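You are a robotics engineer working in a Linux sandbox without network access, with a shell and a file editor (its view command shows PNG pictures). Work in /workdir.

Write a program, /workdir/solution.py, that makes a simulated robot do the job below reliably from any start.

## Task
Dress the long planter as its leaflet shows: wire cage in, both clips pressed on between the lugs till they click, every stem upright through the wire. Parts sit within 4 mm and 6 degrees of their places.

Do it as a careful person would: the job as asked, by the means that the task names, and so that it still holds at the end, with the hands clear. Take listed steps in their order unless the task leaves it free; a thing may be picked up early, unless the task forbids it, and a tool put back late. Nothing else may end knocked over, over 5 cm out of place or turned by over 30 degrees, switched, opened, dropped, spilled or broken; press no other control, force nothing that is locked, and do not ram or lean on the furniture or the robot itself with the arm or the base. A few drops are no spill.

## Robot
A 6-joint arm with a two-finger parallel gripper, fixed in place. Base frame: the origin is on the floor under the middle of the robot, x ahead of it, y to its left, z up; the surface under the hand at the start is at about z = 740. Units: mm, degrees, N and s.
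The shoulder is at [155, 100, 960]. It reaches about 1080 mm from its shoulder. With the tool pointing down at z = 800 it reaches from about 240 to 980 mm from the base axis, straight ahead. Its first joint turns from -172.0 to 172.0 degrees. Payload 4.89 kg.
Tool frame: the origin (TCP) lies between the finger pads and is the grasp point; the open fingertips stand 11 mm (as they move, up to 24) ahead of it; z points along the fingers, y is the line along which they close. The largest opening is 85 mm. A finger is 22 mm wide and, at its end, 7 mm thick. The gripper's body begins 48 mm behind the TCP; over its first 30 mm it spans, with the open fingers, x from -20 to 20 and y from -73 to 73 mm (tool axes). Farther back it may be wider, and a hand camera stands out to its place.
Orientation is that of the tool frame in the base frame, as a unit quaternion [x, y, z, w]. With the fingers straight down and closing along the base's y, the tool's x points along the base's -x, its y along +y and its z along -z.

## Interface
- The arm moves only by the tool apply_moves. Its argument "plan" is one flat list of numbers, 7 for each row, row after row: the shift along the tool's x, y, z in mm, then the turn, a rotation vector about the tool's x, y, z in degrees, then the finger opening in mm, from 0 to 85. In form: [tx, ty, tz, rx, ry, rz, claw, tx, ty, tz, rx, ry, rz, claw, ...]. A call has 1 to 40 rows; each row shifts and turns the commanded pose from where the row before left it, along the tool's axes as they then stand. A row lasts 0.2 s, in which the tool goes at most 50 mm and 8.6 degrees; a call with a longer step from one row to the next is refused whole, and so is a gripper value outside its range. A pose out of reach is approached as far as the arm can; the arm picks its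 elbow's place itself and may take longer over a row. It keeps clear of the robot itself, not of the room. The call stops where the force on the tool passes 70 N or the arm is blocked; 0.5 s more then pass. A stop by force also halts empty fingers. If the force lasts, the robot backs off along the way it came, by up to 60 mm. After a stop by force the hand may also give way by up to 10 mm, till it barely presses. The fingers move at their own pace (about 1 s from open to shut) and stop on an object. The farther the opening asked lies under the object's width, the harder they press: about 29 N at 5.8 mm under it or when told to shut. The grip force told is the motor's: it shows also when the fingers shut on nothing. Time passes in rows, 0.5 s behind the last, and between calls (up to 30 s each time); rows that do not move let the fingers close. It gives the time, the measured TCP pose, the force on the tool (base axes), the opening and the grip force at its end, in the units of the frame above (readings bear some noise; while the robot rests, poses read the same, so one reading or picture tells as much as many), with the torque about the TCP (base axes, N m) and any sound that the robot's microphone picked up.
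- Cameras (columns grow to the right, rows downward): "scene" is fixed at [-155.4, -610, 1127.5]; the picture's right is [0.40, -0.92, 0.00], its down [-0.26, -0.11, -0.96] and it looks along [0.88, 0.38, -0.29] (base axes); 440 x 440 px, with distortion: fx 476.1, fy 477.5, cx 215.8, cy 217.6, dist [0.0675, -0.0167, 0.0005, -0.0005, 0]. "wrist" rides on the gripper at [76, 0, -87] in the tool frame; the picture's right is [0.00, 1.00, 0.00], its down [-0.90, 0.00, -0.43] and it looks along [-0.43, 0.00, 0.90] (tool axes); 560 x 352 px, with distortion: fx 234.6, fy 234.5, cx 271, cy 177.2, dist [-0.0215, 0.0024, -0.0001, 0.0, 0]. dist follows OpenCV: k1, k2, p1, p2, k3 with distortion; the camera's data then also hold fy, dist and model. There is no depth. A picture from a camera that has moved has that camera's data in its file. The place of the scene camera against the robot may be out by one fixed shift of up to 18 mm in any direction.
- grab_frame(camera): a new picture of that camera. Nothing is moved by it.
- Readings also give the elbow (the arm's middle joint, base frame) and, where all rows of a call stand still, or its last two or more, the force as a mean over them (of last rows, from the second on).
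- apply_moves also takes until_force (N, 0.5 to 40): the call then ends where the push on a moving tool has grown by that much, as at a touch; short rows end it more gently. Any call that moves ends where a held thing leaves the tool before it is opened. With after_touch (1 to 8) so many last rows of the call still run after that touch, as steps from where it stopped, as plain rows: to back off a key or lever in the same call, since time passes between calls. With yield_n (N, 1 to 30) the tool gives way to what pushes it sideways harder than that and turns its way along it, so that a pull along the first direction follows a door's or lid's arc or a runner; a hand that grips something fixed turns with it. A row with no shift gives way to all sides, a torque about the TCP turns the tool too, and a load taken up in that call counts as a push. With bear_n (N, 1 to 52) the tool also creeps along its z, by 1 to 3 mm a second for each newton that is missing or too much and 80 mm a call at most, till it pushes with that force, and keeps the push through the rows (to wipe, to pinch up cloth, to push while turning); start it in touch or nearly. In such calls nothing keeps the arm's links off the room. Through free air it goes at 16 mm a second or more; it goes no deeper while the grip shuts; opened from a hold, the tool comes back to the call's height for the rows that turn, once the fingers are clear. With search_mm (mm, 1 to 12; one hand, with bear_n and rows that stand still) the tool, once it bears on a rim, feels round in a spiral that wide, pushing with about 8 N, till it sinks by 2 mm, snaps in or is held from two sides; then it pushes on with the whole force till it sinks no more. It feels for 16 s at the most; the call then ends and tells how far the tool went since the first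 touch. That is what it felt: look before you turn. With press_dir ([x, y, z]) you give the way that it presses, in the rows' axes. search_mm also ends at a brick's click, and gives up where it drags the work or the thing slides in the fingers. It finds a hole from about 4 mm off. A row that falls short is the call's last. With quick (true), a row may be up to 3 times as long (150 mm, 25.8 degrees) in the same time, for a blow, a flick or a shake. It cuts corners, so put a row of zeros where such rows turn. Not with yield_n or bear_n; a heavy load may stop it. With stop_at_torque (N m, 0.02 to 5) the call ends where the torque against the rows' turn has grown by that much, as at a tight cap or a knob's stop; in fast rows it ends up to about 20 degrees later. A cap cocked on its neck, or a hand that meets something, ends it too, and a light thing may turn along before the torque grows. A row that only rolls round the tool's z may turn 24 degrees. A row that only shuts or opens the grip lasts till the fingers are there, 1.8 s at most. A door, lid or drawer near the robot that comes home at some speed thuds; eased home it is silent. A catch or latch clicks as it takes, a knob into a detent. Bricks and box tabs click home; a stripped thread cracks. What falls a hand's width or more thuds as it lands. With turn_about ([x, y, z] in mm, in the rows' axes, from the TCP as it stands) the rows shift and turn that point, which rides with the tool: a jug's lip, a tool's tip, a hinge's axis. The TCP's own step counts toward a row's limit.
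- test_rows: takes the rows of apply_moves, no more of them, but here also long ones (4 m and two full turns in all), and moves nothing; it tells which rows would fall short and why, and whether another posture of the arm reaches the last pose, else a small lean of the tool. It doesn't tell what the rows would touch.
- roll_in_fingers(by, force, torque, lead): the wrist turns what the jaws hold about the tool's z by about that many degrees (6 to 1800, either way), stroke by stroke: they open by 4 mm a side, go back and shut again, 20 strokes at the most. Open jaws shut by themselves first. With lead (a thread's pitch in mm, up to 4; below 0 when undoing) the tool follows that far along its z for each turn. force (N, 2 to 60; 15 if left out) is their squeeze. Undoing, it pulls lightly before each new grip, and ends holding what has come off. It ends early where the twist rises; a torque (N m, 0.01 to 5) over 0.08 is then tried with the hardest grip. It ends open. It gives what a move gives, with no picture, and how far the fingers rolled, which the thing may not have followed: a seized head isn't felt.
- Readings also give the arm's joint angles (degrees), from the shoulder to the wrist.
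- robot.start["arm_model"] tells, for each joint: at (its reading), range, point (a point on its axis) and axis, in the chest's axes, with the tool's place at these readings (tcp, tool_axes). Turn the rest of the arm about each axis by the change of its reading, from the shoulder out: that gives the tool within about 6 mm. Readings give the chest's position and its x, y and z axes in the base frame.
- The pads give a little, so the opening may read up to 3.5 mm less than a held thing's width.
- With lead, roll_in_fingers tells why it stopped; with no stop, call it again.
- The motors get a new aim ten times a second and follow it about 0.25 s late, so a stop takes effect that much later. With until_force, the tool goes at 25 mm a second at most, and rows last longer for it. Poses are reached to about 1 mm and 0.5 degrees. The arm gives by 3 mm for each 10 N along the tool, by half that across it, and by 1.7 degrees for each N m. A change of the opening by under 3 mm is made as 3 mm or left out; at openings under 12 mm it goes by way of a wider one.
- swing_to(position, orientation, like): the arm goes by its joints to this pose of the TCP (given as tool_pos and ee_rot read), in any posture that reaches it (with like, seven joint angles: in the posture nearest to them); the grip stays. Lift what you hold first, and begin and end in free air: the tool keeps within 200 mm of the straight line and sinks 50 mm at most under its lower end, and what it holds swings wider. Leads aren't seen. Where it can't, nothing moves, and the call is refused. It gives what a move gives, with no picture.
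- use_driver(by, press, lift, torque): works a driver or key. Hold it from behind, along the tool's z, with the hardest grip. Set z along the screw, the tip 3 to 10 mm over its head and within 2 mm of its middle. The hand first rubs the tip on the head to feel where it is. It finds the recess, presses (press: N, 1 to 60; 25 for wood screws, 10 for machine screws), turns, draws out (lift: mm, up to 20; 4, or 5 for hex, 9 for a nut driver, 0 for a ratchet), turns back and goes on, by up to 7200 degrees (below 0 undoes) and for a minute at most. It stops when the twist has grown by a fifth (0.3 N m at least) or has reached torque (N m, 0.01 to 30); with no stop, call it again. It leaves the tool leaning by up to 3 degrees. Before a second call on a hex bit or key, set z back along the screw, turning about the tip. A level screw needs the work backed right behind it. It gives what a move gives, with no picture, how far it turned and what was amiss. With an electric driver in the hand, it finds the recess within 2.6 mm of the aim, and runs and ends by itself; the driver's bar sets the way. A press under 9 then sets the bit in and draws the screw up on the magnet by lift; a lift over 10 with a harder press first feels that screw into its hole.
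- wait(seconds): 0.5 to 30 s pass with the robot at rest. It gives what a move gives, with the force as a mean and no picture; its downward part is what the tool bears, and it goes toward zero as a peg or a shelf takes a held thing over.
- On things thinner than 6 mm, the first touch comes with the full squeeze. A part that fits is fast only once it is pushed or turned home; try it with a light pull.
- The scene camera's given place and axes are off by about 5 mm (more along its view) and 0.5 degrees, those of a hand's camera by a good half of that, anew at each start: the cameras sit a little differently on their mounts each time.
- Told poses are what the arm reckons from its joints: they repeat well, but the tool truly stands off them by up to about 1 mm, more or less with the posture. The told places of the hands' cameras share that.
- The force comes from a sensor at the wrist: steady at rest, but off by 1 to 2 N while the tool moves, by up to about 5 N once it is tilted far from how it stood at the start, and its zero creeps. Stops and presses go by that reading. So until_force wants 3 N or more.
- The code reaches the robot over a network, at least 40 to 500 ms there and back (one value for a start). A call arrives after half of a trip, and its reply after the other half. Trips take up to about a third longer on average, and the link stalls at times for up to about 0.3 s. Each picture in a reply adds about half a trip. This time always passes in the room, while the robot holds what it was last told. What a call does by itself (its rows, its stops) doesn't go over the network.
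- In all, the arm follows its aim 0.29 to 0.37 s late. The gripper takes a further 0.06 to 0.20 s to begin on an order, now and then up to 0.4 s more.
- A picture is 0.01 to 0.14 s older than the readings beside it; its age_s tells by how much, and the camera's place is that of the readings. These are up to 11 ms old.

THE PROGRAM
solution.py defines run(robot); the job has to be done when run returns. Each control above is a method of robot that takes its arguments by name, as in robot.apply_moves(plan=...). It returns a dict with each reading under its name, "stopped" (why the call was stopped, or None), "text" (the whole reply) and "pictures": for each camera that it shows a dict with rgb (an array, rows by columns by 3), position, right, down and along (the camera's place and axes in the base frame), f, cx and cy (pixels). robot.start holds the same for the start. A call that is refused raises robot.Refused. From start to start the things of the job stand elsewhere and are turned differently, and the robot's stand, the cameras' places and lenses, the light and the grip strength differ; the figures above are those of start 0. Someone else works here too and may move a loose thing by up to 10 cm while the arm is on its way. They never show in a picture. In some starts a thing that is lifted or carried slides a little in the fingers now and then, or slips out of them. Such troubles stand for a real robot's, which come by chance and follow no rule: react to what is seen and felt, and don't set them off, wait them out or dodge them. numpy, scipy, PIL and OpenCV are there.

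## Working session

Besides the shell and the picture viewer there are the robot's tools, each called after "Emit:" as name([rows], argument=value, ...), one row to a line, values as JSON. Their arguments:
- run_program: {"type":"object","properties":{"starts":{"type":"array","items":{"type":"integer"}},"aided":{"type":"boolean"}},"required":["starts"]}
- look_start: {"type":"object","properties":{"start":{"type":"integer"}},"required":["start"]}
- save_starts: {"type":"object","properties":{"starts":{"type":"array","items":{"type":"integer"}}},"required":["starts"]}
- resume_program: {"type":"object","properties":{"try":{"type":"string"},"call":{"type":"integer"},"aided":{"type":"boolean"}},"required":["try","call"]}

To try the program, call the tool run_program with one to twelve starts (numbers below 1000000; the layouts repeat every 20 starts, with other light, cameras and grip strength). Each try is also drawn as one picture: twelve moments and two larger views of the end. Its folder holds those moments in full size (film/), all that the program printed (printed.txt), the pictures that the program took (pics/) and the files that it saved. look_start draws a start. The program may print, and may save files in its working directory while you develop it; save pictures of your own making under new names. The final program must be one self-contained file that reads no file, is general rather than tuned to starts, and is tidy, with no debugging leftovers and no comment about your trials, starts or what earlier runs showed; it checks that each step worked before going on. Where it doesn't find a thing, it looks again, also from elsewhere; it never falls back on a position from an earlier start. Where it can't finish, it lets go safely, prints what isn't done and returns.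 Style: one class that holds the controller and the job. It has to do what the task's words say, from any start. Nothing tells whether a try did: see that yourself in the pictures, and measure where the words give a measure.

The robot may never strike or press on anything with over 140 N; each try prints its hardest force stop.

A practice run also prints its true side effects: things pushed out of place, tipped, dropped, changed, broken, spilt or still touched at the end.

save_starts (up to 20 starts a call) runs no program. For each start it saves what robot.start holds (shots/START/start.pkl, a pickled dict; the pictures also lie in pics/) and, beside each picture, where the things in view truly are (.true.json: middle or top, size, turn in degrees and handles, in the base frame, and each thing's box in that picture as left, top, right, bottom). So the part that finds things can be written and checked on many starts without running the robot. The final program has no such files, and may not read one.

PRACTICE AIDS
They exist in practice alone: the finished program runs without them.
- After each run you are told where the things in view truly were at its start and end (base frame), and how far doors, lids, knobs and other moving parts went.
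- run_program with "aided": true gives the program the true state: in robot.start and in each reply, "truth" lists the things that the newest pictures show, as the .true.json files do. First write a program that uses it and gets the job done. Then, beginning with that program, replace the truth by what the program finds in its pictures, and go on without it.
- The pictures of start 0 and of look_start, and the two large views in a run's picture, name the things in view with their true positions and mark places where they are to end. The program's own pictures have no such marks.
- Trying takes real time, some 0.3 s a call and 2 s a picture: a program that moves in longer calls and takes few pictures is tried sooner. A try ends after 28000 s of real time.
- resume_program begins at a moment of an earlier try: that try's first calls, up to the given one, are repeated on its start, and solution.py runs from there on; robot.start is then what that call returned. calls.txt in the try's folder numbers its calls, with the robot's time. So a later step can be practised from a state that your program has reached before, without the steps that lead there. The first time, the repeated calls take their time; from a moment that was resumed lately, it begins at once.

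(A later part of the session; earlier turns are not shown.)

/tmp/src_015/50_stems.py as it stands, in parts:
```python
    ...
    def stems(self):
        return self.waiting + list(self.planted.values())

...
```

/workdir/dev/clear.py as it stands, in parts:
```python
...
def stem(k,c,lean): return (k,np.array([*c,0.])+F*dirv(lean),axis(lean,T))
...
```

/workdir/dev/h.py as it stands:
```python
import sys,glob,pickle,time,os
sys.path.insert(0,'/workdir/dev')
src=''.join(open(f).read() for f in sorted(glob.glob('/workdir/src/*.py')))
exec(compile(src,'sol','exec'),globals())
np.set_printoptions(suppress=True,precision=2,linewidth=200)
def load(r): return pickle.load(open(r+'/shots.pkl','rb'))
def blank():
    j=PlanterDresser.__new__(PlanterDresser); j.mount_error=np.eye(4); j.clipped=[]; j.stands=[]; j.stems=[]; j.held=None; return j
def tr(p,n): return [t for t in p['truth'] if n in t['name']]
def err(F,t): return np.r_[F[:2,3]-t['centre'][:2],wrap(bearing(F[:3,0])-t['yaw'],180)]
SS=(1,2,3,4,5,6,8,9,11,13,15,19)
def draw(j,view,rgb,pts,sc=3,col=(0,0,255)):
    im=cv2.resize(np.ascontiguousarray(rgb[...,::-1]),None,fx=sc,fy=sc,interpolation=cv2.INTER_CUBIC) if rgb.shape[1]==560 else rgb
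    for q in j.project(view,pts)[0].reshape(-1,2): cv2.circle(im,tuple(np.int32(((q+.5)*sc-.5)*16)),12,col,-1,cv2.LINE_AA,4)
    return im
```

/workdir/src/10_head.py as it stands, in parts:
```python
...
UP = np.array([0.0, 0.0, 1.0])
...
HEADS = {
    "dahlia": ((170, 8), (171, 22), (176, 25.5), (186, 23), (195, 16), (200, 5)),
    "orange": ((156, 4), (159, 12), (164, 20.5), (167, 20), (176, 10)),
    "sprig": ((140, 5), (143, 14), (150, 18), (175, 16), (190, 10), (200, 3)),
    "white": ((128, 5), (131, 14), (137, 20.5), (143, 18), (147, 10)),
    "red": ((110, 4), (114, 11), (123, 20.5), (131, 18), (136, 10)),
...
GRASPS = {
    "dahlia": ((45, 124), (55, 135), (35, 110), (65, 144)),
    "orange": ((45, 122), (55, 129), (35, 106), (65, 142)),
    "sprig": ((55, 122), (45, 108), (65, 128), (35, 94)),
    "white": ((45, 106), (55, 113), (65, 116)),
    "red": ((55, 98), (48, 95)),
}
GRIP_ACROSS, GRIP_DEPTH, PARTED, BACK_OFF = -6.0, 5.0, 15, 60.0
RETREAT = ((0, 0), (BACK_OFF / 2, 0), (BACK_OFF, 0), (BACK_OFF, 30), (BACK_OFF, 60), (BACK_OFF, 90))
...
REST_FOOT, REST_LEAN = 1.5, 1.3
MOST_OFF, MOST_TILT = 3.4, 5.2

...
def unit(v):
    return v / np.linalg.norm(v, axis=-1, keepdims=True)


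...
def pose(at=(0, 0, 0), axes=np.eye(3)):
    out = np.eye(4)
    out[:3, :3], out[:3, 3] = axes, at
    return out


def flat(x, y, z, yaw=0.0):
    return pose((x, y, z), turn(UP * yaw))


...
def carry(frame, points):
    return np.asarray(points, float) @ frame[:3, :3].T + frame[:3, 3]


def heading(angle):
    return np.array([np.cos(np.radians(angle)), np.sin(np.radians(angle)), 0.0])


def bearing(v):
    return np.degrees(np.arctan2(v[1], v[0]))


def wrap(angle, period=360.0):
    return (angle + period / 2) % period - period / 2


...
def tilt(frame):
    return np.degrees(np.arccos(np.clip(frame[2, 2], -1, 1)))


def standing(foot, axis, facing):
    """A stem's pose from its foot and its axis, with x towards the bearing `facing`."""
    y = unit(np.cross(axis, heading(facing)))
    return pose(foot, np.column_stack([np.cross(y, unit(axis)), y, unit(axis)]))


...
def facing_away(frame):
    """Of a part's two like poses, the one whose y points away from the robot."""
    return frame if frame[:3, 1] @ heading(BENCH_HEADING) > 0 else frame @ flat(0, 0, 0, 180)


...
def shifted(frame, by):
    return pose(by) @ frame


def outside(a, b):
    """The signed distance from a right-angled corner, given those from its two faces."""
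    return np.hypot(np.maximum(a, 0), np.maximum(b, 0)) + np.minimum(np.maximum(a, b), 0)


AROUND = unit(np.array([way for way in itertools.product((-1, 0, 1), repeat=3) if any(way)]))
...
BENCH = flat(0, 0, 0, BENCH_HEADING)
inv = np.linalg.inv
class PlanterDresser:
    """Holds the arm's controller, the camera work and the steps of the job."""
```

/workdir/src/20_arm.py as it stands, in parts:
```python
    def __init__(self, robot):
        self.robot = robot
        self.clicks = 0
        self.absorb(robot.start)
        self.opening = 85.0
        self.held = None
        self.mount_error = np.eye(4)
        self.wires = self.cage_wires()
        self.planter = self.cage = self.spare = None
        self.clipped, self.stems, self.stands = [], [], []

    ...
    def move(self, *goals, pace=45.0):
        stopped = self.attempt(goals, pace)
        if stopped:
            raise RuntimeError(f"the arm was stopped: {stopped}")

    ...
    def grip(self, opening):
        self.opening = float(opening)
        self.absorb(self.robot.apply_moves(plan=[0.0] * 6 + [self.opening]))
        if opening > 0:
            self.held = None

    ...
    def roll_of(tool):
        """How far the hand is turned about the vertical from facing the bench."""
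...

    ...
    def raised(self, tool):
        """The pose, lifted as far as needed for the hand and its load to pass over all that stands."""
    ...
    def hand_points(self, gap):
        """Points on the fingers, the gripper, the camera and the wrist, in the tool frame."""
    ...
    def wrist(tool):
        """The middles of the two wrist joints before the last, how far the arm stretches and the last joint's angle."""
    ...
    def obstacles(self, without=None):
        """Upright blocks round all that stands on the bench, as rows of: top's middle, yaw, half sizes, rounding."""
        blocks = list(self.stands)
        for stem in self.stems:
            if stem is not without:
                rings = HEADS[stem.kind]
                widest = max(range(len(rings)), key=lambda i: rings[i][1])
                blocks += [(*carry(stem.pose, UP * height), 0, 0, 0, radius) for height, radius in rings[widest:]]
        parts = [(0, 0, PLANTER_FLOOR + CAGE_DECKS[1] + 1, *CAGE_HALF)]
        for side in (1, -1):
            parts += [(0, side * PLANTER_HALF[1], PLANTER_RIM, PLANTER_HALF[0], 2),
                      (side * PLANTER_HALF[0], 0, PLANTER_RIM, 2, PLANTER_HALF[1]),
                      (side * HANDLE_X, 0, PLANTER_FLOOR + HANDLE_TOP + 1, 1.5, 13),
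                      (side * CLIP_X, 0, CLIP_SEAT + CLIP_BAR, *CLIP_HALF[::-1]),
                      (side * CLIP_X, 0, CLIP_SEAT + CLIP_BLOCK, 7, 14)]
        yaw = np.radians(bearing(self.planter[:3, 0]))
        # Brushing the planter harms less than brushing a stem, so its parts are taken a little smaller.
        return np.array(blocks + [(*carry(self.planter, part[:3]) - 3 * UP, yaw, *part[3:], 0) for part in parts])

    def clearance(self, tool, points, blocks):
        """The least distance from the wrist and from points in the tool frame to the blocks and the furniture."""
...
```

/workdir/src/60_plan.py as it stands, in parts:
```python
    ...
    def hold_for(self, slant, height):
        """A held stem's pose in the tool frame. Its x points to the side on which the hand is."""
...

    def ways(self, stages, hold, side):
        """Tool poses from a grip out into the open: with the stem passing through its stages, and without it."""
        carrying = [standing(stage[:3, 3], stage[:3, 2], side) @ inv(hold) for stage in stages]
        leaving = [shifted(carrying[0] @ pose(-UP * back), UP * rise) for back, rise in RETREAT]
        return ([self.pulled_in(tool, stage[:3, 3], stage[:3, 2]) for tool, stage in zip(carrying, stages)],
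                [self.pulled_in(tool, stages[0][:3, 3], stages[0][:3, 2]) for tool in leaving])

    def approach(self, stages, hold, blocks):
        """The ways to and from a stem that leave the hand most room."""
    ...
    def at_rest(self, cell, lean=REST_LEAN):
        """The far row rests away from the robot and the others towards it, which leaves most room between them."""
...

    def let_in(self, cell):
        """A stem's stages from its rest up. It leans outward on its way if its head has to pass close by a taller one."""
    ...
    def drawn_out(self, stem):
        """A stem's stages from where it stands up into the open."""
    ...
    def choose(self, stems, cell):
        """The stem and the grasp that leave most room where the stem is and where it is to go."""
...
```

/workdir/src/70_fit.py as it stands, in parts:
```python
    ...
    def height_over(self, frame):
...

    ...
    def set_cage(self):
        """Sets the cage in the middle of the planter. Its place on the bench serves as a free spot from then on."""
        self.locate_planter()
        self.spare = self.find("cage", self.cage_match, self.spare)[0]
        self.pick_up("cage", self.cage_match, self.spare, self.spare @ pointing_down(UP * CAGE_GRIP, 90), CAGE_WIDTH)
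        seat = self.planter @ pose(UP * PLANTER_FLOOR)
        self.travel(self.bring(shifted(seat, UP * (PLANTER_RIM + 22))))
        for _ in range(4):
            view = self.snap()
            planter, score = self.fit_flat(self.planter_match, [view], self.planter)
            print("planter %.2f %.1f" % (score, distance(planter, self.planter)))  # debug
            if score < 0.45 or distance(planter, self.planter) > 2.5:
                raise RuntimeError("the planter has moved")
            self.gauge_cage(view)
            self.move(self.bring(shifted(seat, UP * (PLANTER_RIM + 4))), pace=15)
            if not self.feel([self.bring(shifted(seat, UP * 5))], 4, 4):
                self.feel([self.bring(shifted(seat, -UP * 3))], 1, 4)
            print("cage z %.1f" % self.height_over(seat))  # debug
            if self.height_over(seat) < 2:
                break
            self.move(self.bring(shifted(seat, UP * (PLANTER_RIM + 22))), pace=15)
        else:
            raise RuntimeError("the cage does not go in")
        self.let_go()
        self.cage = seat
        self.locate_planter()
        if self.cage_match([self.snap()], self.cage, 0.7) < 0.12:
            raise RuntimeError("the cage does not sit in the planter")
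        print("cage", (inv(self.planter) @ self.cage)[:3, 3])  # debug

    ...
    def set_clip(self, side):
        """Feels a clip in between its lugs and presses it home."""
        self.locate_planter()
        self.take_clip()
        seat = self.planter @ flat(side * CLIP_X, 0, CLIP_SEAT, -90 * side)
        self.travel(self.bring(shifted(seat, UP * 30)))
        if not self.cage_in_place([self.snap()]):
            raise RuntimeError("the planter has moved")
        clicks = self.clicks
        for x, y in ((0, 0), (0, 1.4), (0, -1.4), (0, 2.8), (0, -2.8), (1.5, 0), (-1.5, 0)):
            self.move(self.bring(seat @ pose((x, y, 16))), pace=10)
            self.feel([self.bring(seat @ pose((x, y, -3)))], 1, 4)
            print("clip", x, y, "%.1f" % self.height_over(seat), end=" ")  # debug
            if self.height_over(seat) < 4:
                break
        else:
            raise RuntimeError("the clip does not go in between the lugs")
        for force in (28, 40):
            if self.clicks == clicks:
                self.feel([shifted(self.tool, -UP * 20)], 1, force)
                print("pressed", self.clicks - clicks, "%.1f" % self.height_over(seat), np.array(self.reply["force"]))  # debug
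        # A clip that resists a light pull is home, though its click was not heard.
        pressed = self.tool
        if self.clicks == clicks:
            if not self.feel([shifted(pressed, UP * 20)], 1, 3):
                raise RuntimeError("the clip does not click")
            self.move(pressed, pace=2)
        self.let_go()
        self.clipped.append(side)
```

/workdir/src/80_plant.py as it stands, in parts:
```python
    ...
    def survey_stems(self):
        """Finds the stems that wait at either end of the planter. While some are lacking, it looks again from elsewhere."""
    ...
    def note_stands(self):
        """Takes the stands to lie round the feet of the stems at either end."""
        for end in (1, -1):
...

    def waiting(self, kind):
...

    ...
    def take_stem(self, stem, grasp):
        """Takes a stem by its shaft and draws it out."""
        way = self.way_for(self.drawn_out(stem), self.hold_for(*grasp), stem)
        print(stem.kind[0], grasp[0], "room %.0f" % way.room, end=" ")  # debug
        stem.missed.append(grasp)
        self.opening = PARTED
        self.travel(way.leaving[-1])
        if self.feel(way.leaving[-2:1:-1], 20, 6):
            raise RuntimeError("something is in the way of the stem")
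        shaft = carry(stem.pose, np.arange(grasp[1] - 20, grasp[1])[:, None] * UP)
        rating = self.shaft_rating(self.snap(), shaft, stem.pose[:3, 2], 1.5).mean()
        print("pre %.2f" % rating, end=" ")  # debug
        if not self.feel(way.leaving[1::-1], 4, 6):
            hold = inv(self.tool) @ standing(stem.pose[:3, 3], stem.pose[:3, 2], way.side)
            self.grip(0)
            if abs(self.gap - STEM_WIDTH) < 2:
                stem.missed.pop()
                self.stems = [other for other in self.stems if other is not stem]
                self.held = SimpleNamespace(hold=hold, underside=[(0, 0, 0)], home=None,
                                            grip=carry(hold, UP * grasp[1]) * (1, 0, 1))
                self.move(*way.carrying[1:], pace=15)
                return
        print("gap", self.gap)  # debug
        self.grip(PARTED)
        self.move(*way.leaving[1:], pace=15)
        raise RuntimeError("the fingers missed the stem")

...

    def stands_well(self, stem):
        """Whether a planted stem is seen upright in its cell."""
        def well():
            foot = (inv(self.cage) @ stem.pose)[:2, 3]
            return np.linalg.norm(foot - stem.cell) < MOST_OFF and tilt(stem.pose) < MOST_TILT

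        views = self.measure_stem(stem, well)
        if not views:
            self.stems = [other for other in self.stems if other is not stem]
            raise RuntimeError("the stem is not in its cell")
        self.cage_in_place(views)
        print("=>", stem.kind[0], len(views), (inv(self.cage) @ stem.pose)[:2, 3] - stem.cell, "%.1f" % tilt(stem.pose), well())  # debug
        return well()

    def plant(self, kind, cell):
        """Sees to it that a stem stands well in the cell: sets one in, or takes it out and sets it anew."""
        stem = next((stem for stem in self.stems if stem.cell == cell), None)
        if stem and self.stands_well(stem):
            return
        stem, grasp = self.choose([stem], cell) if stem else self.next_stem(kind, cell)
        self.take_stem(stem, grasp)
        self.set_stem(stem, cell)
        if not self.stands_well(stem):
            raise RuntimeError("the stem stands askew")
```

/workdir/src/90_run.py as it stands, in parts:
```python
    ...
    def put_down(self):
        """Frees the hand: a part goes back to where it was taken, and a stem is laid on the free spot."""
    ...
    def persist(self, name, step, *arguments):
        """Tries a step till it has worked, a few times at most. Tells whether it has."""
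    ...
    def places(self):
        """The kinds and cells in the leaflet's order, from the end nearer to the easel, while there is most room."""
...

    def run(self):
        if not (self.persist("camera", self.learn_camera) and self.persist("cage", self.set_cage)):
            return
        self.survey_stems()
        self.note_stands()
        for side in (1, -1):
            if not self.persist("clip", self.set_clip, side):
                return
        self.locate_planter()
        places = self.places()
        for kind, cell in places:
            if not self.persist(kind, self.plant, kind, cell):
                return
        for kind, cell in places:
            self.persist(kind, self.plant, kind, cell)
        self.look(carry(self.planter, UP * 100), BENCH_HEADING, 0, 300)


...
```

View /workdir/runs/018_start0/film.png

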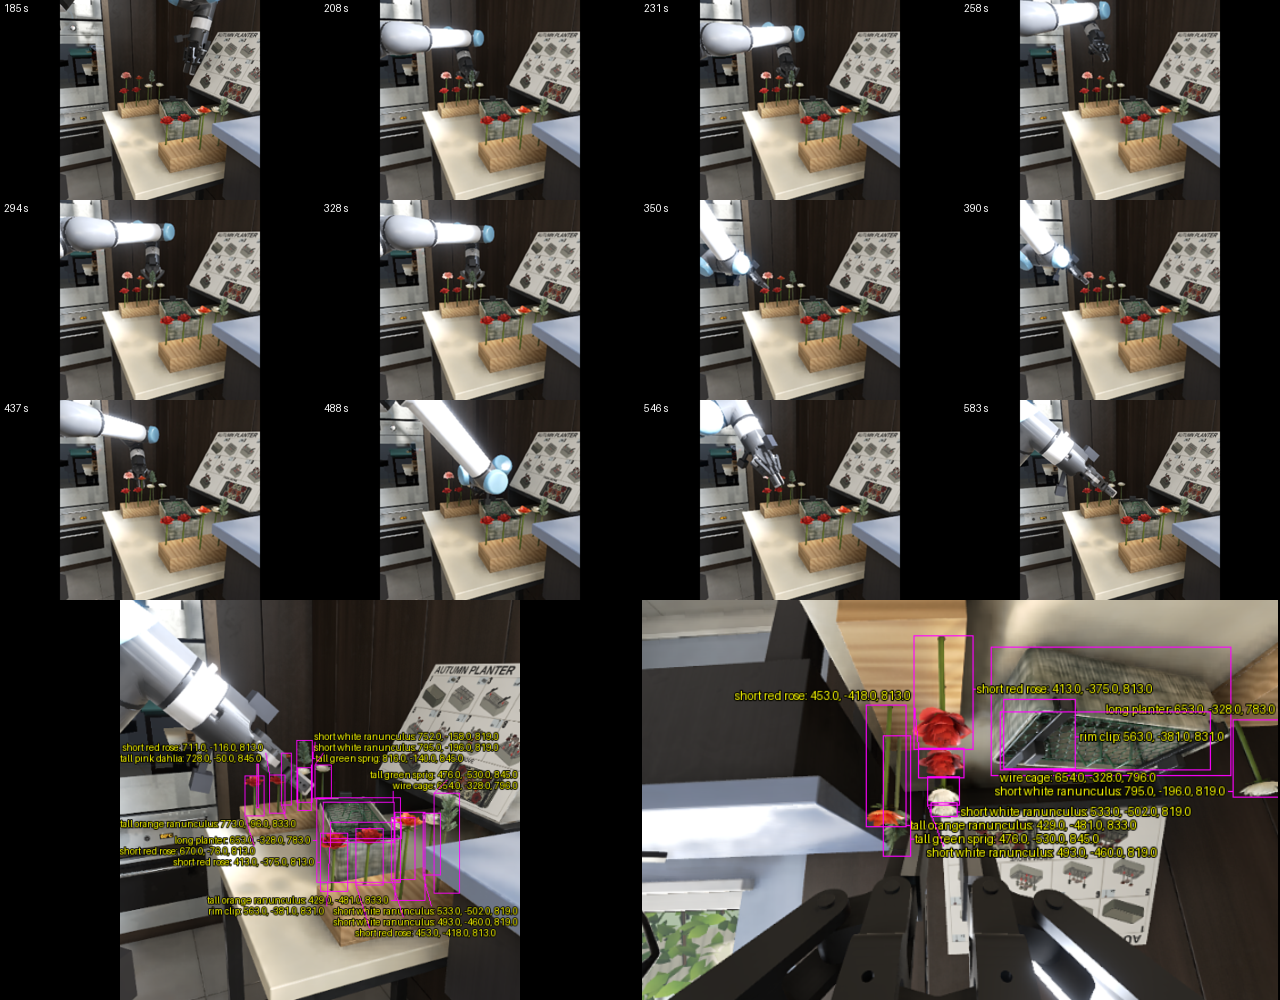

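```bash
cd /workdir && ls runs/018_start0 runs/018_start0/pics | head -60; sed -n 84,320p runs/018_start0/calls.txt | awk '{printf "%s:%s%s ", $1,$2,substr($4,1,1)}'
```

```text
runs/018_start0:
calls.txt
film
film.png
pics
printed.txt
solution.py

runs/018_start0/pics:
108_wrist.json
108_wrist.png
110_wrist.json
110_wrist.png
112_wrist.json
112_wrist.png
157_wrist.json
157_wrist.png
159_wrist.json
159_wrist.png
202_wrist.json
202_wrist.png
204_wrist.json
204_wrist.png
246_wrist.json
246_wrist.png
249_wrist.json
249_wrist.png
281_wrist.json
281_wrist.png
283_wrist.json
283_wrist.png
324_wrist.json
324_wrist.png
327_wrist.json
327_wrist.png
84:189.2a 85:189.5g 86:194.0a 87:194.2g 88:197.5a 89:204.4a 90:205.5a 91:207.0a 92:208.5a 93:209.8a 94:211.2a 95:212.7a 96:213.8a 97:215.3a 98:216.6a 99:217.8a 100:219.5a 101:221.0a 102:222.3a 103:223.8a 104:225.9a 105:227.0a 106:228.5a 107:230.0a 108:231.1a 109:232.8a 110:234.7a 111:235.8a 112:237.3a 113:238.6a 114:239.8a 115:241.3a 116:242.6a 117:243.7a 118:245.4a 119:247.0a 120:248.1a 121:249.4a 122:251.3a 123:254.3a 124:258.2a 125:260.5a 126:260.8g 127:265.2a 128:265.5g 129:271.1a 130:278.1a 131:279.1a 132:280.8a 133:282.5a 134:283.6a 135:285.1a 136:286.5a 137:287.9a 138:289.4a 139:290.9a 140:292.1a 141:293.6a 142:294.9a 143:296.0a 144:297.6a 145:299.5a 146:300.8a 147:302.3a 148:303.6a 149:304.9a 150:306.4a 151:307.7a 152:308.8a 153:310.3a 154:312.1a 155:313.2a 156:314.7a 157:316.0a 158:317.3a 159:318.8a 160:320.2a 161:321.5a 162:323.2a 163:324.6a 164:327.5a 165:331.2a 166:333.9a 167:334.2g 168:338.7a 169:339.0g 170:342.9a 171:349.8a 172:350.9a 173:352.6a 174:354.5a 175:355.8a 176:357.2a 177:358.5a 178:359.6a 179:361.1a 180:362.4a 181:363.7a 182:365.4a 183:366.7a 184:368.0a 185:369.5a 186:370.8a 187:372.2a 188:373.6a 189:375.6a 190:376.7a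 191:378.2a 192:379.5a 193:380.6a 194:382.1a 195:383.4a 196:384.7a 197:386.2a 198:387.5a 199:388.8a 200:390.5a 201:391.8a 202:392.9a 203:398.8a 204:400.1a 205:403.1a 206:406.7a 207:409.6a 208:409.9g 209:414.3a 210:414.6g 211:417.7a 212:424.6a 213:425.7a 214:427.3a 215:428.6a 216:429.7a 217:431.2a 218:432.4a 219:433.8a 220:435.3a 221:436.6a 222:437.9a 223:439.4a 224:440.9a 225:442.1a 226:443.6a 227:444.9a 228:446.2a 229:447.7a 230:449.0a 231:450.3a 232:451.8a 233:453.1a 234:454.2a 235:455.7a 236:457.2a 237:459.5a 238:463.4a 239:468.8a 240:469.1g 241:473.6a 242:473.9g 243:477.1a 244:484.0a 245:485.2a 246:486.7a 247:488.2a 248:489.5a 249:490.9a 250:492.4a 251:493.7a 252:495.2a 253:496.9a 254:498.1a 255:499.6a 256:501.1a 257:502.4a 258:503.9a 259:505.4a 260:506.9a 261:508.4a 262:509.9a 263:511.1a 264:512.6a 265:514.1a 266:515.4a 267:517.0a 268:518.3a 269:519.4a 270:520.7a 271:522.0a 272:523.3a 273:524.7a 274:526.2a 275:527.4a 276:528.7a 277:530.2a 278:533.3a 279:537.0a 280:540.8a 281:541.1g 282:545.5a 283:546.0g 284:548.9a 285:555.9a 286:557.0a 287:558.5a 288:560.0a 289:561.1a 290:562.6a 291:563.9a 292:564.9a 293:566.4a 294:568.3a 295:569.6a 296:571.3a 297:572.8a 298:574.1a 299:575.6a 300:577.5a 301:579.4a 302:583.3a 
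```

```bash
cd /workdir && python3 - <<'E'
import re
p='src/10_head.py'; s=open(p).read()
s=s.replace('''    "dahlia": ((45, 124), (55, 135), (35, 110), (65, 144)),
    "orange": ((45, 122), (55, 129), (35, 106), (65, 142)),
    "sprig": ((55, 122), (45, 108), (65, 128), (35, 94)),''','''    "dahlia": ((45, 130), (55, 138), (35, 120), (65, 144)),
    "orange": ((45, 126), (55, 130), (35, 114), (65, 138)),
    "sprig": ((45, 123), (35, 117), (55, 127), (27, 109)),''')
s=s.replace("BACK_OFF = -6.0, 5.0, 15, 60.0","BACK_OFF = -6.0, 5.0, 15, 50.0")
s=re.sub(r"RETREAT = .*\n","RETREAT = ((0, 0), (0.3, 0), (0.6, 0), (1, 0), (1, 30), (1, 60))\n",s)
open(p,'w').write(s)
p='src/60_plan.py'; s=open(p).read()
s=s.replace('''        leaving = [shifted(carrying[0] @ pose(-UP * back), UP * rise) for back, rise in RETREAT]
''','''        back = BACK_OFF / np.hypot(*hold[:2, 2])
        leaving = [shifted(carrying[0] @ pose(-UP * back * part), UP * rise) for part, rise in RETREAT]
''')
open(p,'w').write(s)
E
cat > dev/t14.py <<'E'
exec(open('/workdir/dev/h.py').read())
import json
def things(s):
    T={}
    for f in glob.glob(f'/workdir/shots/{s}/pics/*.true.json'):
        d=json.load(open(f)); d=d if isinstance(d,list) else d.get('things',d)
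        for t in d: T[t['name'],tuple(t['centre'])]=t
    return list(T.values())
def world(s,rng):
    T=things(s); j=blank()
    p=[t for t in T if 'planter' in t['name']][0]; j.planter=facing_away(flat(*p['centre'][:2],740,p['yaw'])); j.cage=j.planter@pose(UP*5.5)
    for t in T:
        for k in HEADS:
            if k in t['name']:
                ax=unit(UP+.052*heading(rng.uniform(0,360))); j.stems.append(SimpleNamespace(kind=k,cell=None,missed=[],pose=standing(np.array([*t['centre'][:2],745])-ax*[1,1,0]*HEADS[k][-1][0]/2,ax,0)))
    j.note_stands()
    return j,T
def why(j,tool,gap,without=None):
    B=j.obstacles(without); P=j.hand_points(round(gap)); out=[]
    W=np.vstack([carry(tool,P)]+[q+60*AROUND for q in j.wrist(tool)[0]]); L=carry(inv(tool),W)
    for i,(x,y,z,yaw,a,b,r) in enumerate(B):
        n=W-(x,y,z); al=np.abs(n[:,0]*np.cos(yaw)+n[:,1]*np.sin(yaw))-a; ac=np.abs(n[:,1]*np.cos(yaw)-n[:,0]*np.sin(yaw))-b
        d=outside(outside(al,ac)-r,n[:,2]); k=d.argmin(); out.append((d[k],np.round(carry(inv(BENCH),(x,y,z))),r,np.round(L[k])))
    o=min(out,key=lambda o:o[0]); return 'furn %.0f blk %.0f %s r%.0f hand %s'%(j.clearance(tool,P,[]),*o)
E
cat > dev/t11.py <<'E'
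exec(open('/workdir/dev/t14.py').read())
rng=np.random.default_rng(0)
for s in map(int,sys.argv[1].split(',')):
    j,T=world(s,rng); t0=time.time(); py=bearing(j.planter[:3,0])
    o=''
    for i,(k,cell) in enumerate(j.places()):
        if not j.waiting(k): o+=' no '+k; continue
        st,g=j.choose(j.waiting(k),cell); h=j.hold_for(*g)
        a=j.approach(j.drawn_out(st),h,j.obstacles(st))
        j.stems=[w for w in j.stems if w is not st]
        b=j.approach(j.let_in(cell),h,j.obstacles()); st.pose=j.at_rest(cell,3.2); st.cell=cell; j.stems.append(st)
        if min(a.room,b.room)<5: o+=' %d%s%d:%.0f/%.0f'%(i,k[0],g[0],a.room,b.room)
    print(s,'%.0fs'%(time.time()-t0),'u%d y%d'%(carry(inv(BENCH),j.planter[:3,3])[0],wrap(py+135)),o,flush=True)
E
(python3 dev/t11.py 0,1,2,3,4,5,6,7,8,9 > /tmp/a.txt & python3 dev/t11.py 10,11,12,13,14,15,16,17,18,19 > /tmp/b.txt; wait); cat /tmp/a.txt /tmp/b.txt
```

```text
0 17s u693 y-14  4s35:5/4 6w45:24/2 8w45:20/3 9r48:21/-1 10r55:83/4
1 17s u685 y8  4s35:6/4 6w45:21/3 8w45:3/3 9r55:31/4 10r55:49/4
2 17s u680 y0  4s45:4/8 6w45:20/3 8w45:20/3 9r55:26/4 10r55:31/4
3 16s u692 y12  4s35:6/4 6w45:20/3 7w45:3/10 8w45:9/3 9r55:20/4 10r55:84/4
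4 16s u685 y-15  4s35:4/4 6w45:21/2 8w55:20/3 9r55:21/-0 10r55:76/4
5 17s u651 y-2  4s35:5/4 6w45:20/3 8w45:22/3 9r55:20/4 10r55:61/4
6 16s u683 y7  4s45:4/8 6w45:20/3 8w55:8/3 9r55:20/4 10r55:82/4
7 17s u680 y0  6w45:21/3 8w45:23/3 9r55:27/4 10r55:46/4
8 16s u671 y10  4s35:0/4 6w45:20/3 8w45:19/3 9r55:23/4 10r55:73/4
9 16s u702 y-11  4s35:5/4 6w45:21/3 8w45:17/3 9r48:20/0 10r55:77/4
10 16s u682 y-2  6w45:19/3 8w45:19/3 9r55:32/4 10r55:63/4
11 15s u671 y0  4s35:10/4 6w45:17/3 8w45:9/3 9r55:21/4 10r55:35/4
12 17s u680 y-8  4s35:5/4 6w45:22/3 8w45:20/3 9r55:26/4 10r55:71/4
13 16s u660 y1  4s35:5/4 6w45:22/3 8w45:20/3 9r55:30/4 10r55:45/4
14 16s u684 y-7  4s35:4/4 6w45:20/3 8w55:20/3 9r55:21/4 10r55:76/4
15 16s u654 y5  4s35:3/4 6w55:20/3 8w55:6/3 9r55:20/4 10r55:51/4
16 16s u668 y5  4s35:1/4 6w55:18/3 8w55:21/3 9r55:31/4 10r55:61/4
17 16s u688 y1  4s35:4/4 6w45:17/3 8w45:17/3 9r55:27/4 10r55:64/4
18 17s u656 y-5  6w55:20/3 8w55:20/3 9r55:20/4 10r55:73/4
19 16s u653 y4  6w55:22/3 8w45:19/3 9r55:20/4 10r55:41/4
```

```bash
cd /workdir && cat > dev/t18.py <<'E'
exec(open('/workdir/dev/t14.py').read())
rng=np.random.default_rng(0)
def worst(j,w,st=None):
    B=j.obstacles(st)
    c=[(j.clearance(t,j.hand_points(5),B),'c%d'%i,t,5) for i,t in enumerate(w.carrying)]+[(j.clearance(t,j.hand_points(15),B),'l%d'%i,t,15) for i,t in enumerate(w.leaving)]
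    m=min(c,key=lambda x:x[0]); return '%.0f %s side %d roll %d %s'%(m[0],m[1],wrap(w.side+45),j.roll_of(m[2]),why(j,m[2],m[3],st))
for s in map(int,sys.argv[1].split(',')):
    j,T=world(s,rng); print('start',s,np.round(carry(inv(BENCH),j.planter[:3,3])))
    for i,(k,cell) in enumerate(j.places()):
        st,g=j.choose(j.waiting(k),cell); h=j.hold_for(*g)
        a=j.approach(j.drawn_out(st),h,j.obstacles(st))
        if a.room<5: print(i,k,g,'take',worst(j,a,st))
        j.stems=[w for w in j.stems if w is not st]
        b=j.approach(j.let_in(cell),h,j.obstacles())
        if b.room<5: print(i,k,g,cell,worst(j,b))
        st.pose=j.at_rest(cell,3.2); st.cell=cell; j.stems.append(st)
E
python3 dev/t18.py 0,8 & python3 dev/t18.py 16,4; wait
```

```text
start 16 [668. 228. 740.]
4 sprig (35, 117) take 4 l0 side 141 roll -39 furn 32 blk 4 [731.  15. 888.] r18 hand [ 20.  14. -29.]
4 sprig (35, 117) (np.float64(-90.0), 0.0) 4 c0 side 169 roll -11 furn 108 blk 4 [659. 333. 844.] r0 hand [11.  6. 24.]
6 white (55, 113) (np.float64(22.5), -39.0) 3 c1 side -135 roll 45 furn 108 blk 3 [657. 227. 921.] r26 hand [-11.  -2.  24.]
8 white (55, 113) (np.float64(-22.5), -39.0) 3 c1 side 145 roll -35 furn 108 blk 3 [657. 227. 921.] r26 hand [-11.   2.  24.]
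9 red (55, 98) (np.float64(67.5), 39.0) 4 l0 side -77 roll 103 furn 37 blk 4 [726. 233. 823.] r0 hand [ 11. -14.  23.]
10 red (55, 98) (np.float64(-67.5), 39.0) 4 l0 side 87 roll -93 furn 71 blk 4 [726. 233. 823.] r0 hand [11. 14. 23.]
start 4 [686. 221. 740.]
4 sprig (35, 117) (np.float64(90.0), 0.0) 4 c0 side -179 roll 1 furn 108 blk 4 [659. 119. 844.] r0 hand [11. -6. 24.]
6 white (45, 106) (np.float64(-22.5), -39.0) 2 c1 side 141 roll -39 furn 110 blk 2 [675. 224. 921.] r26 hand [-11. -10.  24.]
8 white (55, 113) (np.float64(22.5), -39.0) 3 c1 side -155 roll 25 furn 108 blk 3 [675. 224. 921.] r26 hand [-11.  -3.  24.]
9 red (55, 98) (np.float64(-67.5), 39.0) -0 c1 side 73 roll -107 furn 32 blk -0 [700. 310. 895.] r18 hand [-14. -39. -30.]
10 red (55, 98) (np.float64(67.5), 39.0) 4 l0 side -97 roll 83 furn 33 blk 4 [742. 206. 823.] r0 hand [ 11. -14.  23.]
start 0 [694. 230. 740.]
4 sprig (35, 117) take 5 c0 side 139 roll -41 furn 38 blk 5 [671.  21. 888.] r18 hand [ 20.  18. -29.]
4 sprig (35, 117) (np.float64(90.0), 0.0) 4 c0 side -179 roll 1 furn 108 blk 4 [668. 128. 844.] r0 hand [11. -6. 24.]
6 white (45, 106) (np.float64(-22.5), -39.0) 2 c1 side 141 roll -39 furn 110 blk 2 [683. 233. 921.] r26 hand [-11.  -9.  24.]
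8 white (45, 106) (np.float64(22.5), -39.0) 3 l0 side -157 roll 23 furn 96 blk 3 [672. 189. 909.] r20 hand [-11. -14.  23.]
9 red (48, 95) (np.float64(-67.5), 39.0) -1 c1 side 71 roll -109 furn 29 blk -1 [706. 320. 895.] r18 hand [-14. -39. -30.]
10 red (55, 98) (np.float64(67.5), 39.0) 4 l0 side -91 roll 89 furn 35 blk 4 [750. 216. 823.] r0 hand [ 11. -15.  23.]
start 8 [672. 216. 740.]
4 sprig (35, 117) (np.float64(-90.0), 0.0) 4 c0 side 175 roll -5 furn 108 blk 4 [653. 320. 844.] r0 hand [11.  6. 24.]
6 white (45, 106) (np.float64(22.5), -39.0) 3 l0 side -133 roll 47 furn 96 blk 3 [669. 170. 909.] r20 hand [-11. -14.  23.]
8 white (45, 106) (np.float64(-22.5), -39.0) 3 l0 side 153 roll -27 furn 96 blk 3 [653. 259. 909.] r20 hand [-11.  15.  23.]
9 red (55, 98) (np.float64(67.5), 39.0) 4 l0 side -71 roll 109 furn 34 blk 4 [729. 226. 823.] r0 hand [ 11. -15.  23.]
10 red (55, 98) (np.float64(-67.5), 39.0) 4 l0 side 91 roll -89 furn 78 blk 4 [729. 226. 823.] r0 hand [11. 14. 23.]
```

```bash
cd /workdir && python3 - <<'E'
import re
def sub(p,a,b):
    s=open(p).read(); assert s.count(a)==1,(p,a,s.count(a)); open(p,'w').write(s.replace(a,b))
H='src/10_head.py'
sub(H,'"sprig": ((45, 123), (35, 117), (55, 127), (27, 109)),','"sprig": ((45, 124), (35, 119), (55, 128)),')
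sub(H,'"red": ((55, 98), (48, 95)),','"red": ((55, 100), (48, 98.5)),')
sub(H,'MOST_OFF, MOST_TILT = 3.4, 5.2','MOST_OFF, MOST_TILT = 4.0, 6.0')
sub('src/20_arm.py','''                blocks += [(*carry(stem.pose, UP * height), 0, 0, 0, radius) for height, radius in rings[widest:]]''',
'''                firm = 0.7 if stem.kind == "sprig" else 1.0
                blocks += [(*carry(stem.pose, UP * height), 0, 0, 0, firm * radius) for height, radius in rings[widest:]]''')
F='src/70_fit.py'
sub(F,'if score < 0.45 or','if score < 0.35 or')
sub(F,'if self.height_over(seat) < 2:','if self.height_over(seat) < 3.5:')
sub(F,'if self.height_over(seat) < 4:','if self.height_over(seat) < 7.5:')
P='src/80_plant.py'
sub(P,'''    def stands_well(self, stem):
        """Whether a planted stem is seen upright in its cell."""
        def well():
            foot = (inv(self.cage) @ stem.pose)[:2, 3]
            return np.linalg.norm(foot - stem.cell) < MOST_OFF and tilt(stem.pose) < MOST_TILT
''','''    def stands_well(self, stem, share):
        """Whether a planted stem is seen upright in its cell, within this share of what is allowed."""
        def well():
            foot = (inv(self.cage) @ stem.pose)[:2, 3]
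            return np.linalg.norm(foot - stem.cell) < share * MOST_OFF and tilt(stem.pose) < share * MOST_TILT
''')
sub(P,'def plant(self, kind, cell):','def plant(self, kind, cell, share):')
sub(P,'if stem and self.stands_well(stem):','if stem and self.stands_well(stem, share):')
sub(P,'if not self.stands_well(stem):','if not self.stands_well(stem, share):')
sub(P,'''        stem.missed.append(grasp)
''','''        stem.missed.append(grasp)
        self.reaches += 1
''')
sub('src/20_arm.py' if False else H,'self.clicks = 0','self.clicks = self.reaches = 0')
s=open('src/90_run.py').read()
i=s.index('    def run(self):')
s=s[:i]+'''    def take_stock(self):
        self.survey_stems()
        self.note_stands()

    def dress(self):
        """Goes through the leaflet, then over the stems again till none has had to be touched. Gives what is not done."""
        steps = [("finding the cage", self.learn_camera), ("setting the cage in", self.set_cage),
                 ("finding the stems", self.take_stock),
                 ("the first clip", lambda: self.set_clip(1)), ("the second clip", lambda: self.set_clip(-1)),
                 ("finding the planter", self.locate_planter)]
        for index, (name, step) in enumerate(steps):
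            if not self.persist(name, step):
                return [name for name, _ in steps[index:]] + ["all stems"]
        for share in (0.85, 0.95, 0.95, 0.95):
            reaches, undone = self.reaches, []
            for kind, cell in self.places():
                name = f"the {kind} stem at {cell[0]:g}, {cell[1]:g}"
                if not self.persist(name, self.plant, kind, cell, share):
                    undone.append(name)
            if self.reaches == reaches:
                break
        return undone

    def run(self):
        undone = self.dress()
        self.persist("clearing the hand", lambda: self.move(shifted(self.raised(self.tool), UP * 50)))
        print(f"Not done: {'; '.join(undone)}." if undone else "The planter is dressed.")


def run(robot):
    PlanterDresser(robot).run()
'''
s=s.replace('''        for _ in range(4):
            try:
                step(*arguments)
                return True
            except (RuntimeError, self.robot.Refused) as trouble:
                print(f"{name}: {trouble}")
                self.put_down()
        return False
''','''        for _ in range(4):
            try:
                step(*arguments)
                return True
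            except (RuntimeError, self.robot.Refused) as trouble:
                print(f"{name}: {trouble}")
            try:
                self.put_down()
            except (RuntimeError, self.robot.Refused):
                self.grip(self.gap + 15)
        return False
''')
open('src/90_run.py','w').write(s)
E
sh build.sh; (python3 dev/t11.py 0,4,8,15 > /tmp/a.txt & python3 dev/t11.py 16,9,14,17 > /tmp/b.txt; wait); cat /tmp/a.txt /tmp/b.txt
```

```text
0 15s u693 y-14  6w45:20/2 8w45:20/3 9r48:20/5
4 15s u685 y-15  6w45:22/2 8w55:22/3
8 15s u671 y10  6w45:21/3 8w45:20/3
15 15s u654 y5  6w55:22/3 8w55:20/3
16 16s u668 y5  4s35:5/6 6w55:21/3 8w55:18/3
9 15s u702 y-11  6w45:22/3 8w45:20/3
14 15s u684 y-7  6w45:20/3 8w55:20/3
17 15s u688 y1  6w45:20/3 8w45:24/3
Traceback (most recent call last):
  File "<stdin>", line 34, in <module>
  File "<stdin>", line 3, in sub
AssertionError: ('src/10_head.py', 'self.clicks = 0', 0)
```

Emit:
run_program(starts=[0,4,8,15], aided=true)

```text
start 0: the program ran to its end; ended at 194 s after 87 calls; force stops 0; side effects: none; picture: runs/019_start0/film.png
truly, at the start (base frame, mm): long planter middle [653.0, -328.0, 783.0], turned -149.0 degrees; wire cage middle [509.0, -208.0, 790.0], turned -135.0 degrees; tall pink dahlia middle [722.0, -39.0, 845.0], turned -136.0 degrees; tall orange ranunculus middle [767.0, -86.0, 833.0], turned -136.0 degrees; tall orange ranunculus middle [429.0, -480.0, 833.0], turned -137.0 degrees; tall green sprig middle [814.0, -135.0, 845.0], turned -136.0 degrees; tall green sprig middle [476.0, -530.0, 845.0], turned -137.0 degrees; short white ranunculus middle [785.0, -189.0, 819.0], turned -136.0 degrees; short white ranunculus middle [533.0, -502.0, 819.0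], turned -137.0 degrees; short white ranunculus middle [744.0, -148.0, 819.0], turned -136.0 degrees; short white ranunculus middle [493.0, -459.0, 819.0], turned -137.0 degrees; short red rose middle [704.0, -105.0, 813.0], turned -136.0 degrees; short red rose middle [453.0, -417.0, 813.0], turned -137.0 degrees; short red rose middle [663.0, -64.0, 813.0], turned -136.0 degrees; short red rose middle [414.0, -375.0, 813.0], turned -137.0 degrees; rim clip middle [626.0, -17.0, 756.0], turned -42.0 degrees
truly, at the end (base frame, mm): long planter middle [653.0, -328.0, 783.0], turned -149.0 degrees; wire cage middle [654.0, -328.0, 796.0], turned -149.0 degrees; tall pink dahlia middle [722.0, -39.0, 845.0], turned -136.0 degrees; tall orange ranunculus middle [767.0, -86.0, 833.0], turned -136.0 degrees; tall orange ranunculus middle [429.0, -480.0, 833.0], turned -137.0 degrees; tall green sprig middle [814.0, -135.0, 845.0], turned -136.0 degrees; tall green sprig middle [476.0, -530.0, 845.0], turned -137.0 degrees; short white ranunculus middle [785.0, -189.0, 819.0], turned -136.0 degrees; short white ranunculus middle [533.0, -502.0, 819.0], turned -137.0 degrees; short white ranunculus middle [744.0, -148.0, 819.0], turned -136.0 degrees; short white ranunculus middle [493.0, -459.0, 819.0], turned -137.0 degrees; short red rose middle [704.0, -105.0, 813.0], turned -136.0 degrees; short red rose middle [453.0, -417.0, 813.0], turned -137.0 degrees; short red rose middle [663.0, -64.0, 813.0], turned -136.0 degrees; short red rose middle [414.0, -375.0, 813.0], turned -137.0 degrees; rim clip middle [563.0, -381.0, 831.0], turned -150.0 degrees
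find planter 0.67 2.0
find cage 0.38 0.2
planter 0.55 0.3
cage hold [ 0.5 -0.5  0.7 -0.1  0.3 -0.2] 0.48
cage z 1.4
find planter 0.73 0.4
cage [-0.5 -0.3  5.5]
stems sodwrwroswwrr
find planter 0.74 0.2
find clip 0.65 0.4
[0.28 0.3] clip 0 0 5.2 pressed 1 -0.6 [ 3.4  0.6 -0.4]
find planter 0.72 0.3
find clip 0.65 5.2
[0.47 0.1] clip 0 0 8.6 clip 0 1.4 11.4 clip 0 -1.4 5.3 pressed 1 0.0 [-0.2  0.6  3.2]
find planter 0.82 0.8
Traceback (most recent call last):
  File "solution.py", line 1253, in run
    try: job.run()
         ~~~~~~~^^
  File "solution.py", line 1223, in run
    if not self.persist(kind, self.plant, kind, cell):
           ~~~~~~~~~~~~^^^^^^^^^^^^^^^^^^^^^^^^^^^^^^
  File "solution.py", line 1200, in persist
    step(*arguments)
    ~~~~^^^^^^^^^^^^
TypeError: PlanterDresser.plant() missing 1 required positional argument: 'share'

start 4: the program ran to its end; ended at 198 s after 93 calls; force stops 0; side effects: none; picture: runs/019_start4/film.png
truly, at the start (base frame, mm): long planter middle [641.0, -329.0, 783.0], turned -150.0 degrees; wire cage middle [518.0, -206.0, 790.0], turned -135.0 degrees; tall pink dahlia middle [754.0, -72.0, 845.0], turned -141.0 degrees; tall orange ranunculus middle [794.0, -122.0, 833.0], turned -141.0 degrees; tall orange ranunculus middle [418.0, -496.0, 833.0], turned -138.0 degrees; tall green sprig middle [836.0, -175.0, 845.0], turned -141.0 degrees; tall green sprig middle [463.0, -546.0, 845.0], turned -138.0 degrees; short white ranunculus middle [802.0, -227.0, 819.0], turned -141.0 degrees; short white ranunculus middle [521.0, -520.0, 819.0], turned -138.0 degrees; short white ranunculus middle [766.0, -181.0, 819.0], turned -141.0 degrees; short white ranunculus middle [483.0, -477.0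, 819.0], turned -138.0 degrees; short red rose middle [729.0, -136.0, 813.0], turned -141.0 degrees; short red rose middle [444.0, -433.0, 813.0], turned -138.0 degrees; short red rose middle [693.0, -90.0, 813.0], turned -141.0 degrees; short red rose middle [405.0, -390.0, 813.0], turned -138.0 degrees; rim clip middle [651.0, -35.0, 756.0], turned -36.0 degrees
truly, at the end (base frame, mm): long planter middle [641.0, -329.0, 783.0], turned -150.0 degrees; wire cage middle [642.0, -329.0, 796.0], turned -150.0 degrees; tall pink dahlia middle [754.0, -72.0, 845.0], turned -141.0 degrees; tall orange ranunculus middle [794.0, -122.0, 833.0], turned -141.0 degrees; tall orange ranunculus middle [418.0, -496.0, 833.0], turned -138.0 degrees; tall green sprig middle [836.0, -175.0, 845.0], turned -141.0 degrees; tall green sprig middle [463.0, -546.0, 845.0], turned -138.0 degrees; short white ranunculus middle [802.0, -227.0, 819.0], turned -141.0 degrees; short white ranunculus middle [521.0, -520.0, 819.0], turned -138.0 degrees; short white ranunculus middle [766.0, -181.0, 819.0], turned -141.0 degrees; short white ranunculus middle [483.0, -477.0, 819.0], turned -138.0 degrees; short red rose middle [729.0, -136.0, 813.0], turned -141.0 degrees; short red rose middle [444.0, -433.0, 813.0], turned -138.0 degrees; short red rose middle [693.0, -90.0, 813.0], turned -141.0 degrees; short red rose middle [405.0, -390.0, 813.0], turned -138.0 degrees; rim clip middle [550.0, -381.0, 831.0], turned -150.0 degrees
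find planter 0.72 1.7
find cage 0.43 0.2
planter 0.62 0.6
cage hold [ 0.2 -0.   0.6  0.1  0.2  0.2] 0.59
cage z 1.5
find planter 0.79 0.4
cage [-0.   0.2  5.5]
stems sdrowwrrosrww
find planter 0.79 0.2
find clip 0.74 2.0
[0.31 0.3] clip 0 0 9.8 clip 0 1.4 10.8 clip 0 -1.4 11.1 clip 0 2.8 12.9 clip 0 -2.8 12.6 clip 1.5 0 1.3 pressed 1 -0.5 [-0.3 -1.  -0.2]
find planter 0.76 0.2
find clip 0.73 2.9
[0.55 0.4] clip 0 0 1.1 pressed 1 -0.5 [-2.   2.6  4.3]
find planter 0.90 0.9
Traceback (most recent call last):
  File "solution.py", line 1253, in run
    try: job.run()
         ~~~~~~~^^
  File "solution.py", line 1223, in run
    if not self.persist(kind, self.plant, kind, cell):
           ~~~~~~~~~~~~^^^^^^^^^^^^^^^^^^^^^^^^^^^^^^
  File "solution.py", line 1200, in persist
    step(*arguments)
    ~~~~^^^^^^^^^^^^
TypeError: PlanterDresser.plant() missing 1 required positional argument: 'share'

start 8: the program ran to its end; ended at 278 s after 109 calls; force stops 0; side effects: none; picture: runs/019_start8/film.png
truly, at the start (base frame, mm): long planter middle [628.0, -322.0, 783.0], turned -125.0 degrees; wire cage middle [527.0, -202.0, 790.0], turned -133.0 degrees; tall pink dahlia middle [738.0, -46.0, 845.0], turned -142.0 degrees; tall orange ranunculus middle [778.0, -96.0, 833.0], turned -142.0 degrees; tall orange ranunculus middle [419.0, -496.0, 833.0], turned -138.0 degrees; tall green sprig middle [820.0, -150.0, 845.0], turned -142.0 degrees; tall green sprig middle [465.0, -547.0, 845.0], turned -138.0 degrees; short white ranunculus middle [785.0, -201.0, 819.0], turned -142.0 degrees; short white ranunculus middle [523.0, -520.0, 819.0], turned -138.0 degrees; short white ranunculus middle [749.0, -155.0, 819.0], turned -142.0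 degrees; short white ranunculus middle [483.0, -477.0, 819.0], turned -138.0 degrees; short red rose middle [713.0, -110.0, 813.0], turned -142.0 degrees; short red rose middle [444.0, -434.0, 813.0], turned -138.0 degrees; short red rose middle [677.0, -64.0, 813.0], turned -142.0 degrees; short red rose middle [405.0, -391.0, 813.0], turned -138.0 degrees; rim clip middle [650.0, -23.0, 756.0], turned -42.0 degrees
truly, at the end (base frame, mm): long planter middle [628.0, -322.0, 783.0], turned -125.0 degrees; wire cage middle [627.0, -322.0, 796.0], turned -125.0 degrees; tall pink dahlia middle [738.0, -46.0, 845.0], turned -142.0 degrees; tall orange ranunculus middle [778.0, -96.0, 833.0], turned -142.0 degrees; tall orange ranunculus middle [419.0, -496.0, 833.0], turned -138.0 degrees; tall green sprig middle [820.0, -150.0, 845.0], turned -142.0 degrees; tall green sprig middle [465.0, -547.0, 845.0], turned -138.0 degrees; short white ranunculus middle [785.0, -201.0, 819.0], turned -142.0 degrees; short white ranunculus middle [523.0, -520.0, 819.0], turned -138.0 degrees; short white ranunculus middle [749.0, -155.0, 819.0], turned -142.0 degrees; short white ranunculus middle [483.0, -477.0, 819.0], turned -138.0 degrees; short red rose middle [713.0, -110.0, 813.0], turned -142.0 degrees; short red rose middle [444.0, -434.0, 813.0], turned -138.0 degrees; short red rose middle [677.0, -64.0, 813.0], turned -142.0 degrees; short red rose middle [405.0, -391.0, 813.0], turned -138.0 degrees; rim clip middle [567.0, -408.0, 831.0], turned -125.0 degrees
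find planter 0.62 0.7
find cage 0.28 0.1
planter 0.50 0.6
cage hold [-0.2 -0.2  1.4  0.1  0.2 -0. ] 0.45
cage z 1.7
find planter 0.67 0.2
cage [ 0.8 -0.9  5.5]
stems rswdowrsrwwro
find planter 0.67 0.2
find clip 0.58 2.7
[0.36 0.8] clip 0 0 7.8 clip 0 1.4 10.3 clip 0 -1.4 10.1 clip 0 2.8 10.8 clip 0 -2.8 10.6 clip 1.5 0 3.0 pressed 1 -1.7 [-4.   2.2  3. ]
find planter 0.68 0.4
find clip 0.55 2.0
[0.38 0.6] clip 0 0 9.9 clip 0 1.4 8.8 clip 0 -1.4 0.4 pressed 1 -2.4 [-1.1  3.   2.7]
find planter 0.81 0.9
Traceback (most recent call last):
  File "solution.py", line 1253, in run
    try: job.run()
         ~~~~~~~^^
  File "solution.py", line 1223, in run
    if not self.persist(kind, self.plant, kind, cell):
           ~~~~~~~~~~~~^^^^^^^^^^^^^^^^^^^^^^^^^^^^^^
  File "solution.py", line 1200, in persist
    step(*arguments)
    ~~~~^^^^^^^^^^^^
TypeError: PlanterDresser.plant() missing 1 required positional argument: 'share'

start 15: the program ran to its end; ended at 196 s after 85 calls; force stops 0; side effects: none; picture: runs/019_start15/film.png
truly, at the start (base frame, mm): long planter middle [624.0, -302.0, 783.0], turned -130.0 degrees; wire cage middle [518.0, -194.0, 790.0], turned -138.0 degrees; tall pink dahlia middle [734.0, -69.0, 845.0], turned -129.0 degrees; tall orange ranunculus middle [784.0, -109.0, 833.0], turned -129.0 degrees; tall orange ranunculus middle [429.0, -489.0, 833.0], turned -130.0 degrees; tall green sprig middle [837.0, -152.0, 845.0], turned -129.0 degrees; tall green sprig middle [481.0, -533.0, 845.0], turned -130.0 degrees; short white ranunculus middle [814.0, -210.0, 819.0], turned -129.0 degrees; short white ranunculus middle [535.0, -499.0, 819.0], turned -130.0 degrees; short white ranunculus middle [769.0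, -173.0, 819.0], turned -129.0 degrees; short white ranunculus middle [490.0, -461.0, 819.0], turned -130.0 degrees; short red rose middle [724.0, -136.0, 813.0], turned -129.0 degrees; short red rose middle [446.0, -424.0, 813.0], turned -130.0 degrees; short red rose middle [679.0, -100.0, 813.0], turned -129.0 degrees; short red rose middle [401.0, -387.0, 813.0], turned -130.0 degrees; rim clip middle [655.0, -17.0, 756.0], turned -52.0 degrees
truly, at the end (base frame, mm): long planter middle [624.0, -302.0, 783.0], turned -130.0 degrees; wire cage middle [625.0, -301.0, 796.0], turned -129.0 degrees; tall pink dahlia middle [734.0, -69.0, 845.0], turned -129.0 degrees; tall orange ranunculus middle [784.0, -109.0, 833.0], turned -129.0 degrees; tall orange ranunculus middle [429.0, -489.0, 833.0], turned -130.0 degrees; tall green sprig middle [837.0, -152.0, 845.0], turned -129.0 degrees; tall green sprig middle [481.0, -533.0, 845.0], turned -130.0 degrees; short white ranunculus middle [814.0, -210.0, 819.0], turned -129.0 degrees; short white ranunculus middle [535.0, -499.0, 819.0], turned -130.0 degrees; short white ranunculus middle [769.0, -173.0, 819.0], turned -129.0 degrees; short white ranunculus middle [490.0, -461.0, 819.0], turned -130.0 degrees; short red rose middle [724.0, -136.0, 813.0], turned -129.0 degrees; short red rose middle [446.0, -424.0, 813.0], turned -130.0 degrees; short red rose middle [679.0, -100.0, 813.0], turned -129.0 degrees; short red rose middle [401.0, -387.0, 813.0], turned -130.0 degrees; rim clip middle [557.0, -383.0, 831.0], turned -130.0 degrees
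find planter 0.78 1.6
find cage 0.51 0.1
planter 0.63 0.7
cage hold [ 0.3 -1.   0.3  0.4  0.2 -0. ] 0.65
cage z 1.3
find planter 0.82 0.2
cage [-1.2 -0.6  5.5]
stems dsrwrworrosww
find planter 0.83 0.2
find clip 0.77 2.1
[0.34 0.6] clip 0 0 10.0 clip 0 1.4 1.0 pressed 1 -2.3 [ 0.6 -2.4  1.3]
find planter 0.78 0.3
find clip 0.73 6.5
[0.64 0.3] clip 0 0 1.1 pressed 1 -1.7 [-3.4  1.6  4.2]
find planter 0.85 0.2
Traceback (most recent call last):
  File "solution.py", line 1253, in run
    try: job.run()
         ~~~~~~~^^
  File "solution.py", line 1223, in run
    if not self.persist(kind, self.plant, kind, cell):
           ~~~~~~~~~~~~^^^^^^^^^^^^^^^^^^^^^^^^^^^^^^
  File "solution.py", line 1200, in persist
    step(*arguments)
    ~~~~^^^^^^^^^^^^
TypeError: PlanterDresser.plant() missing 1 required positional argument: 'share'
```

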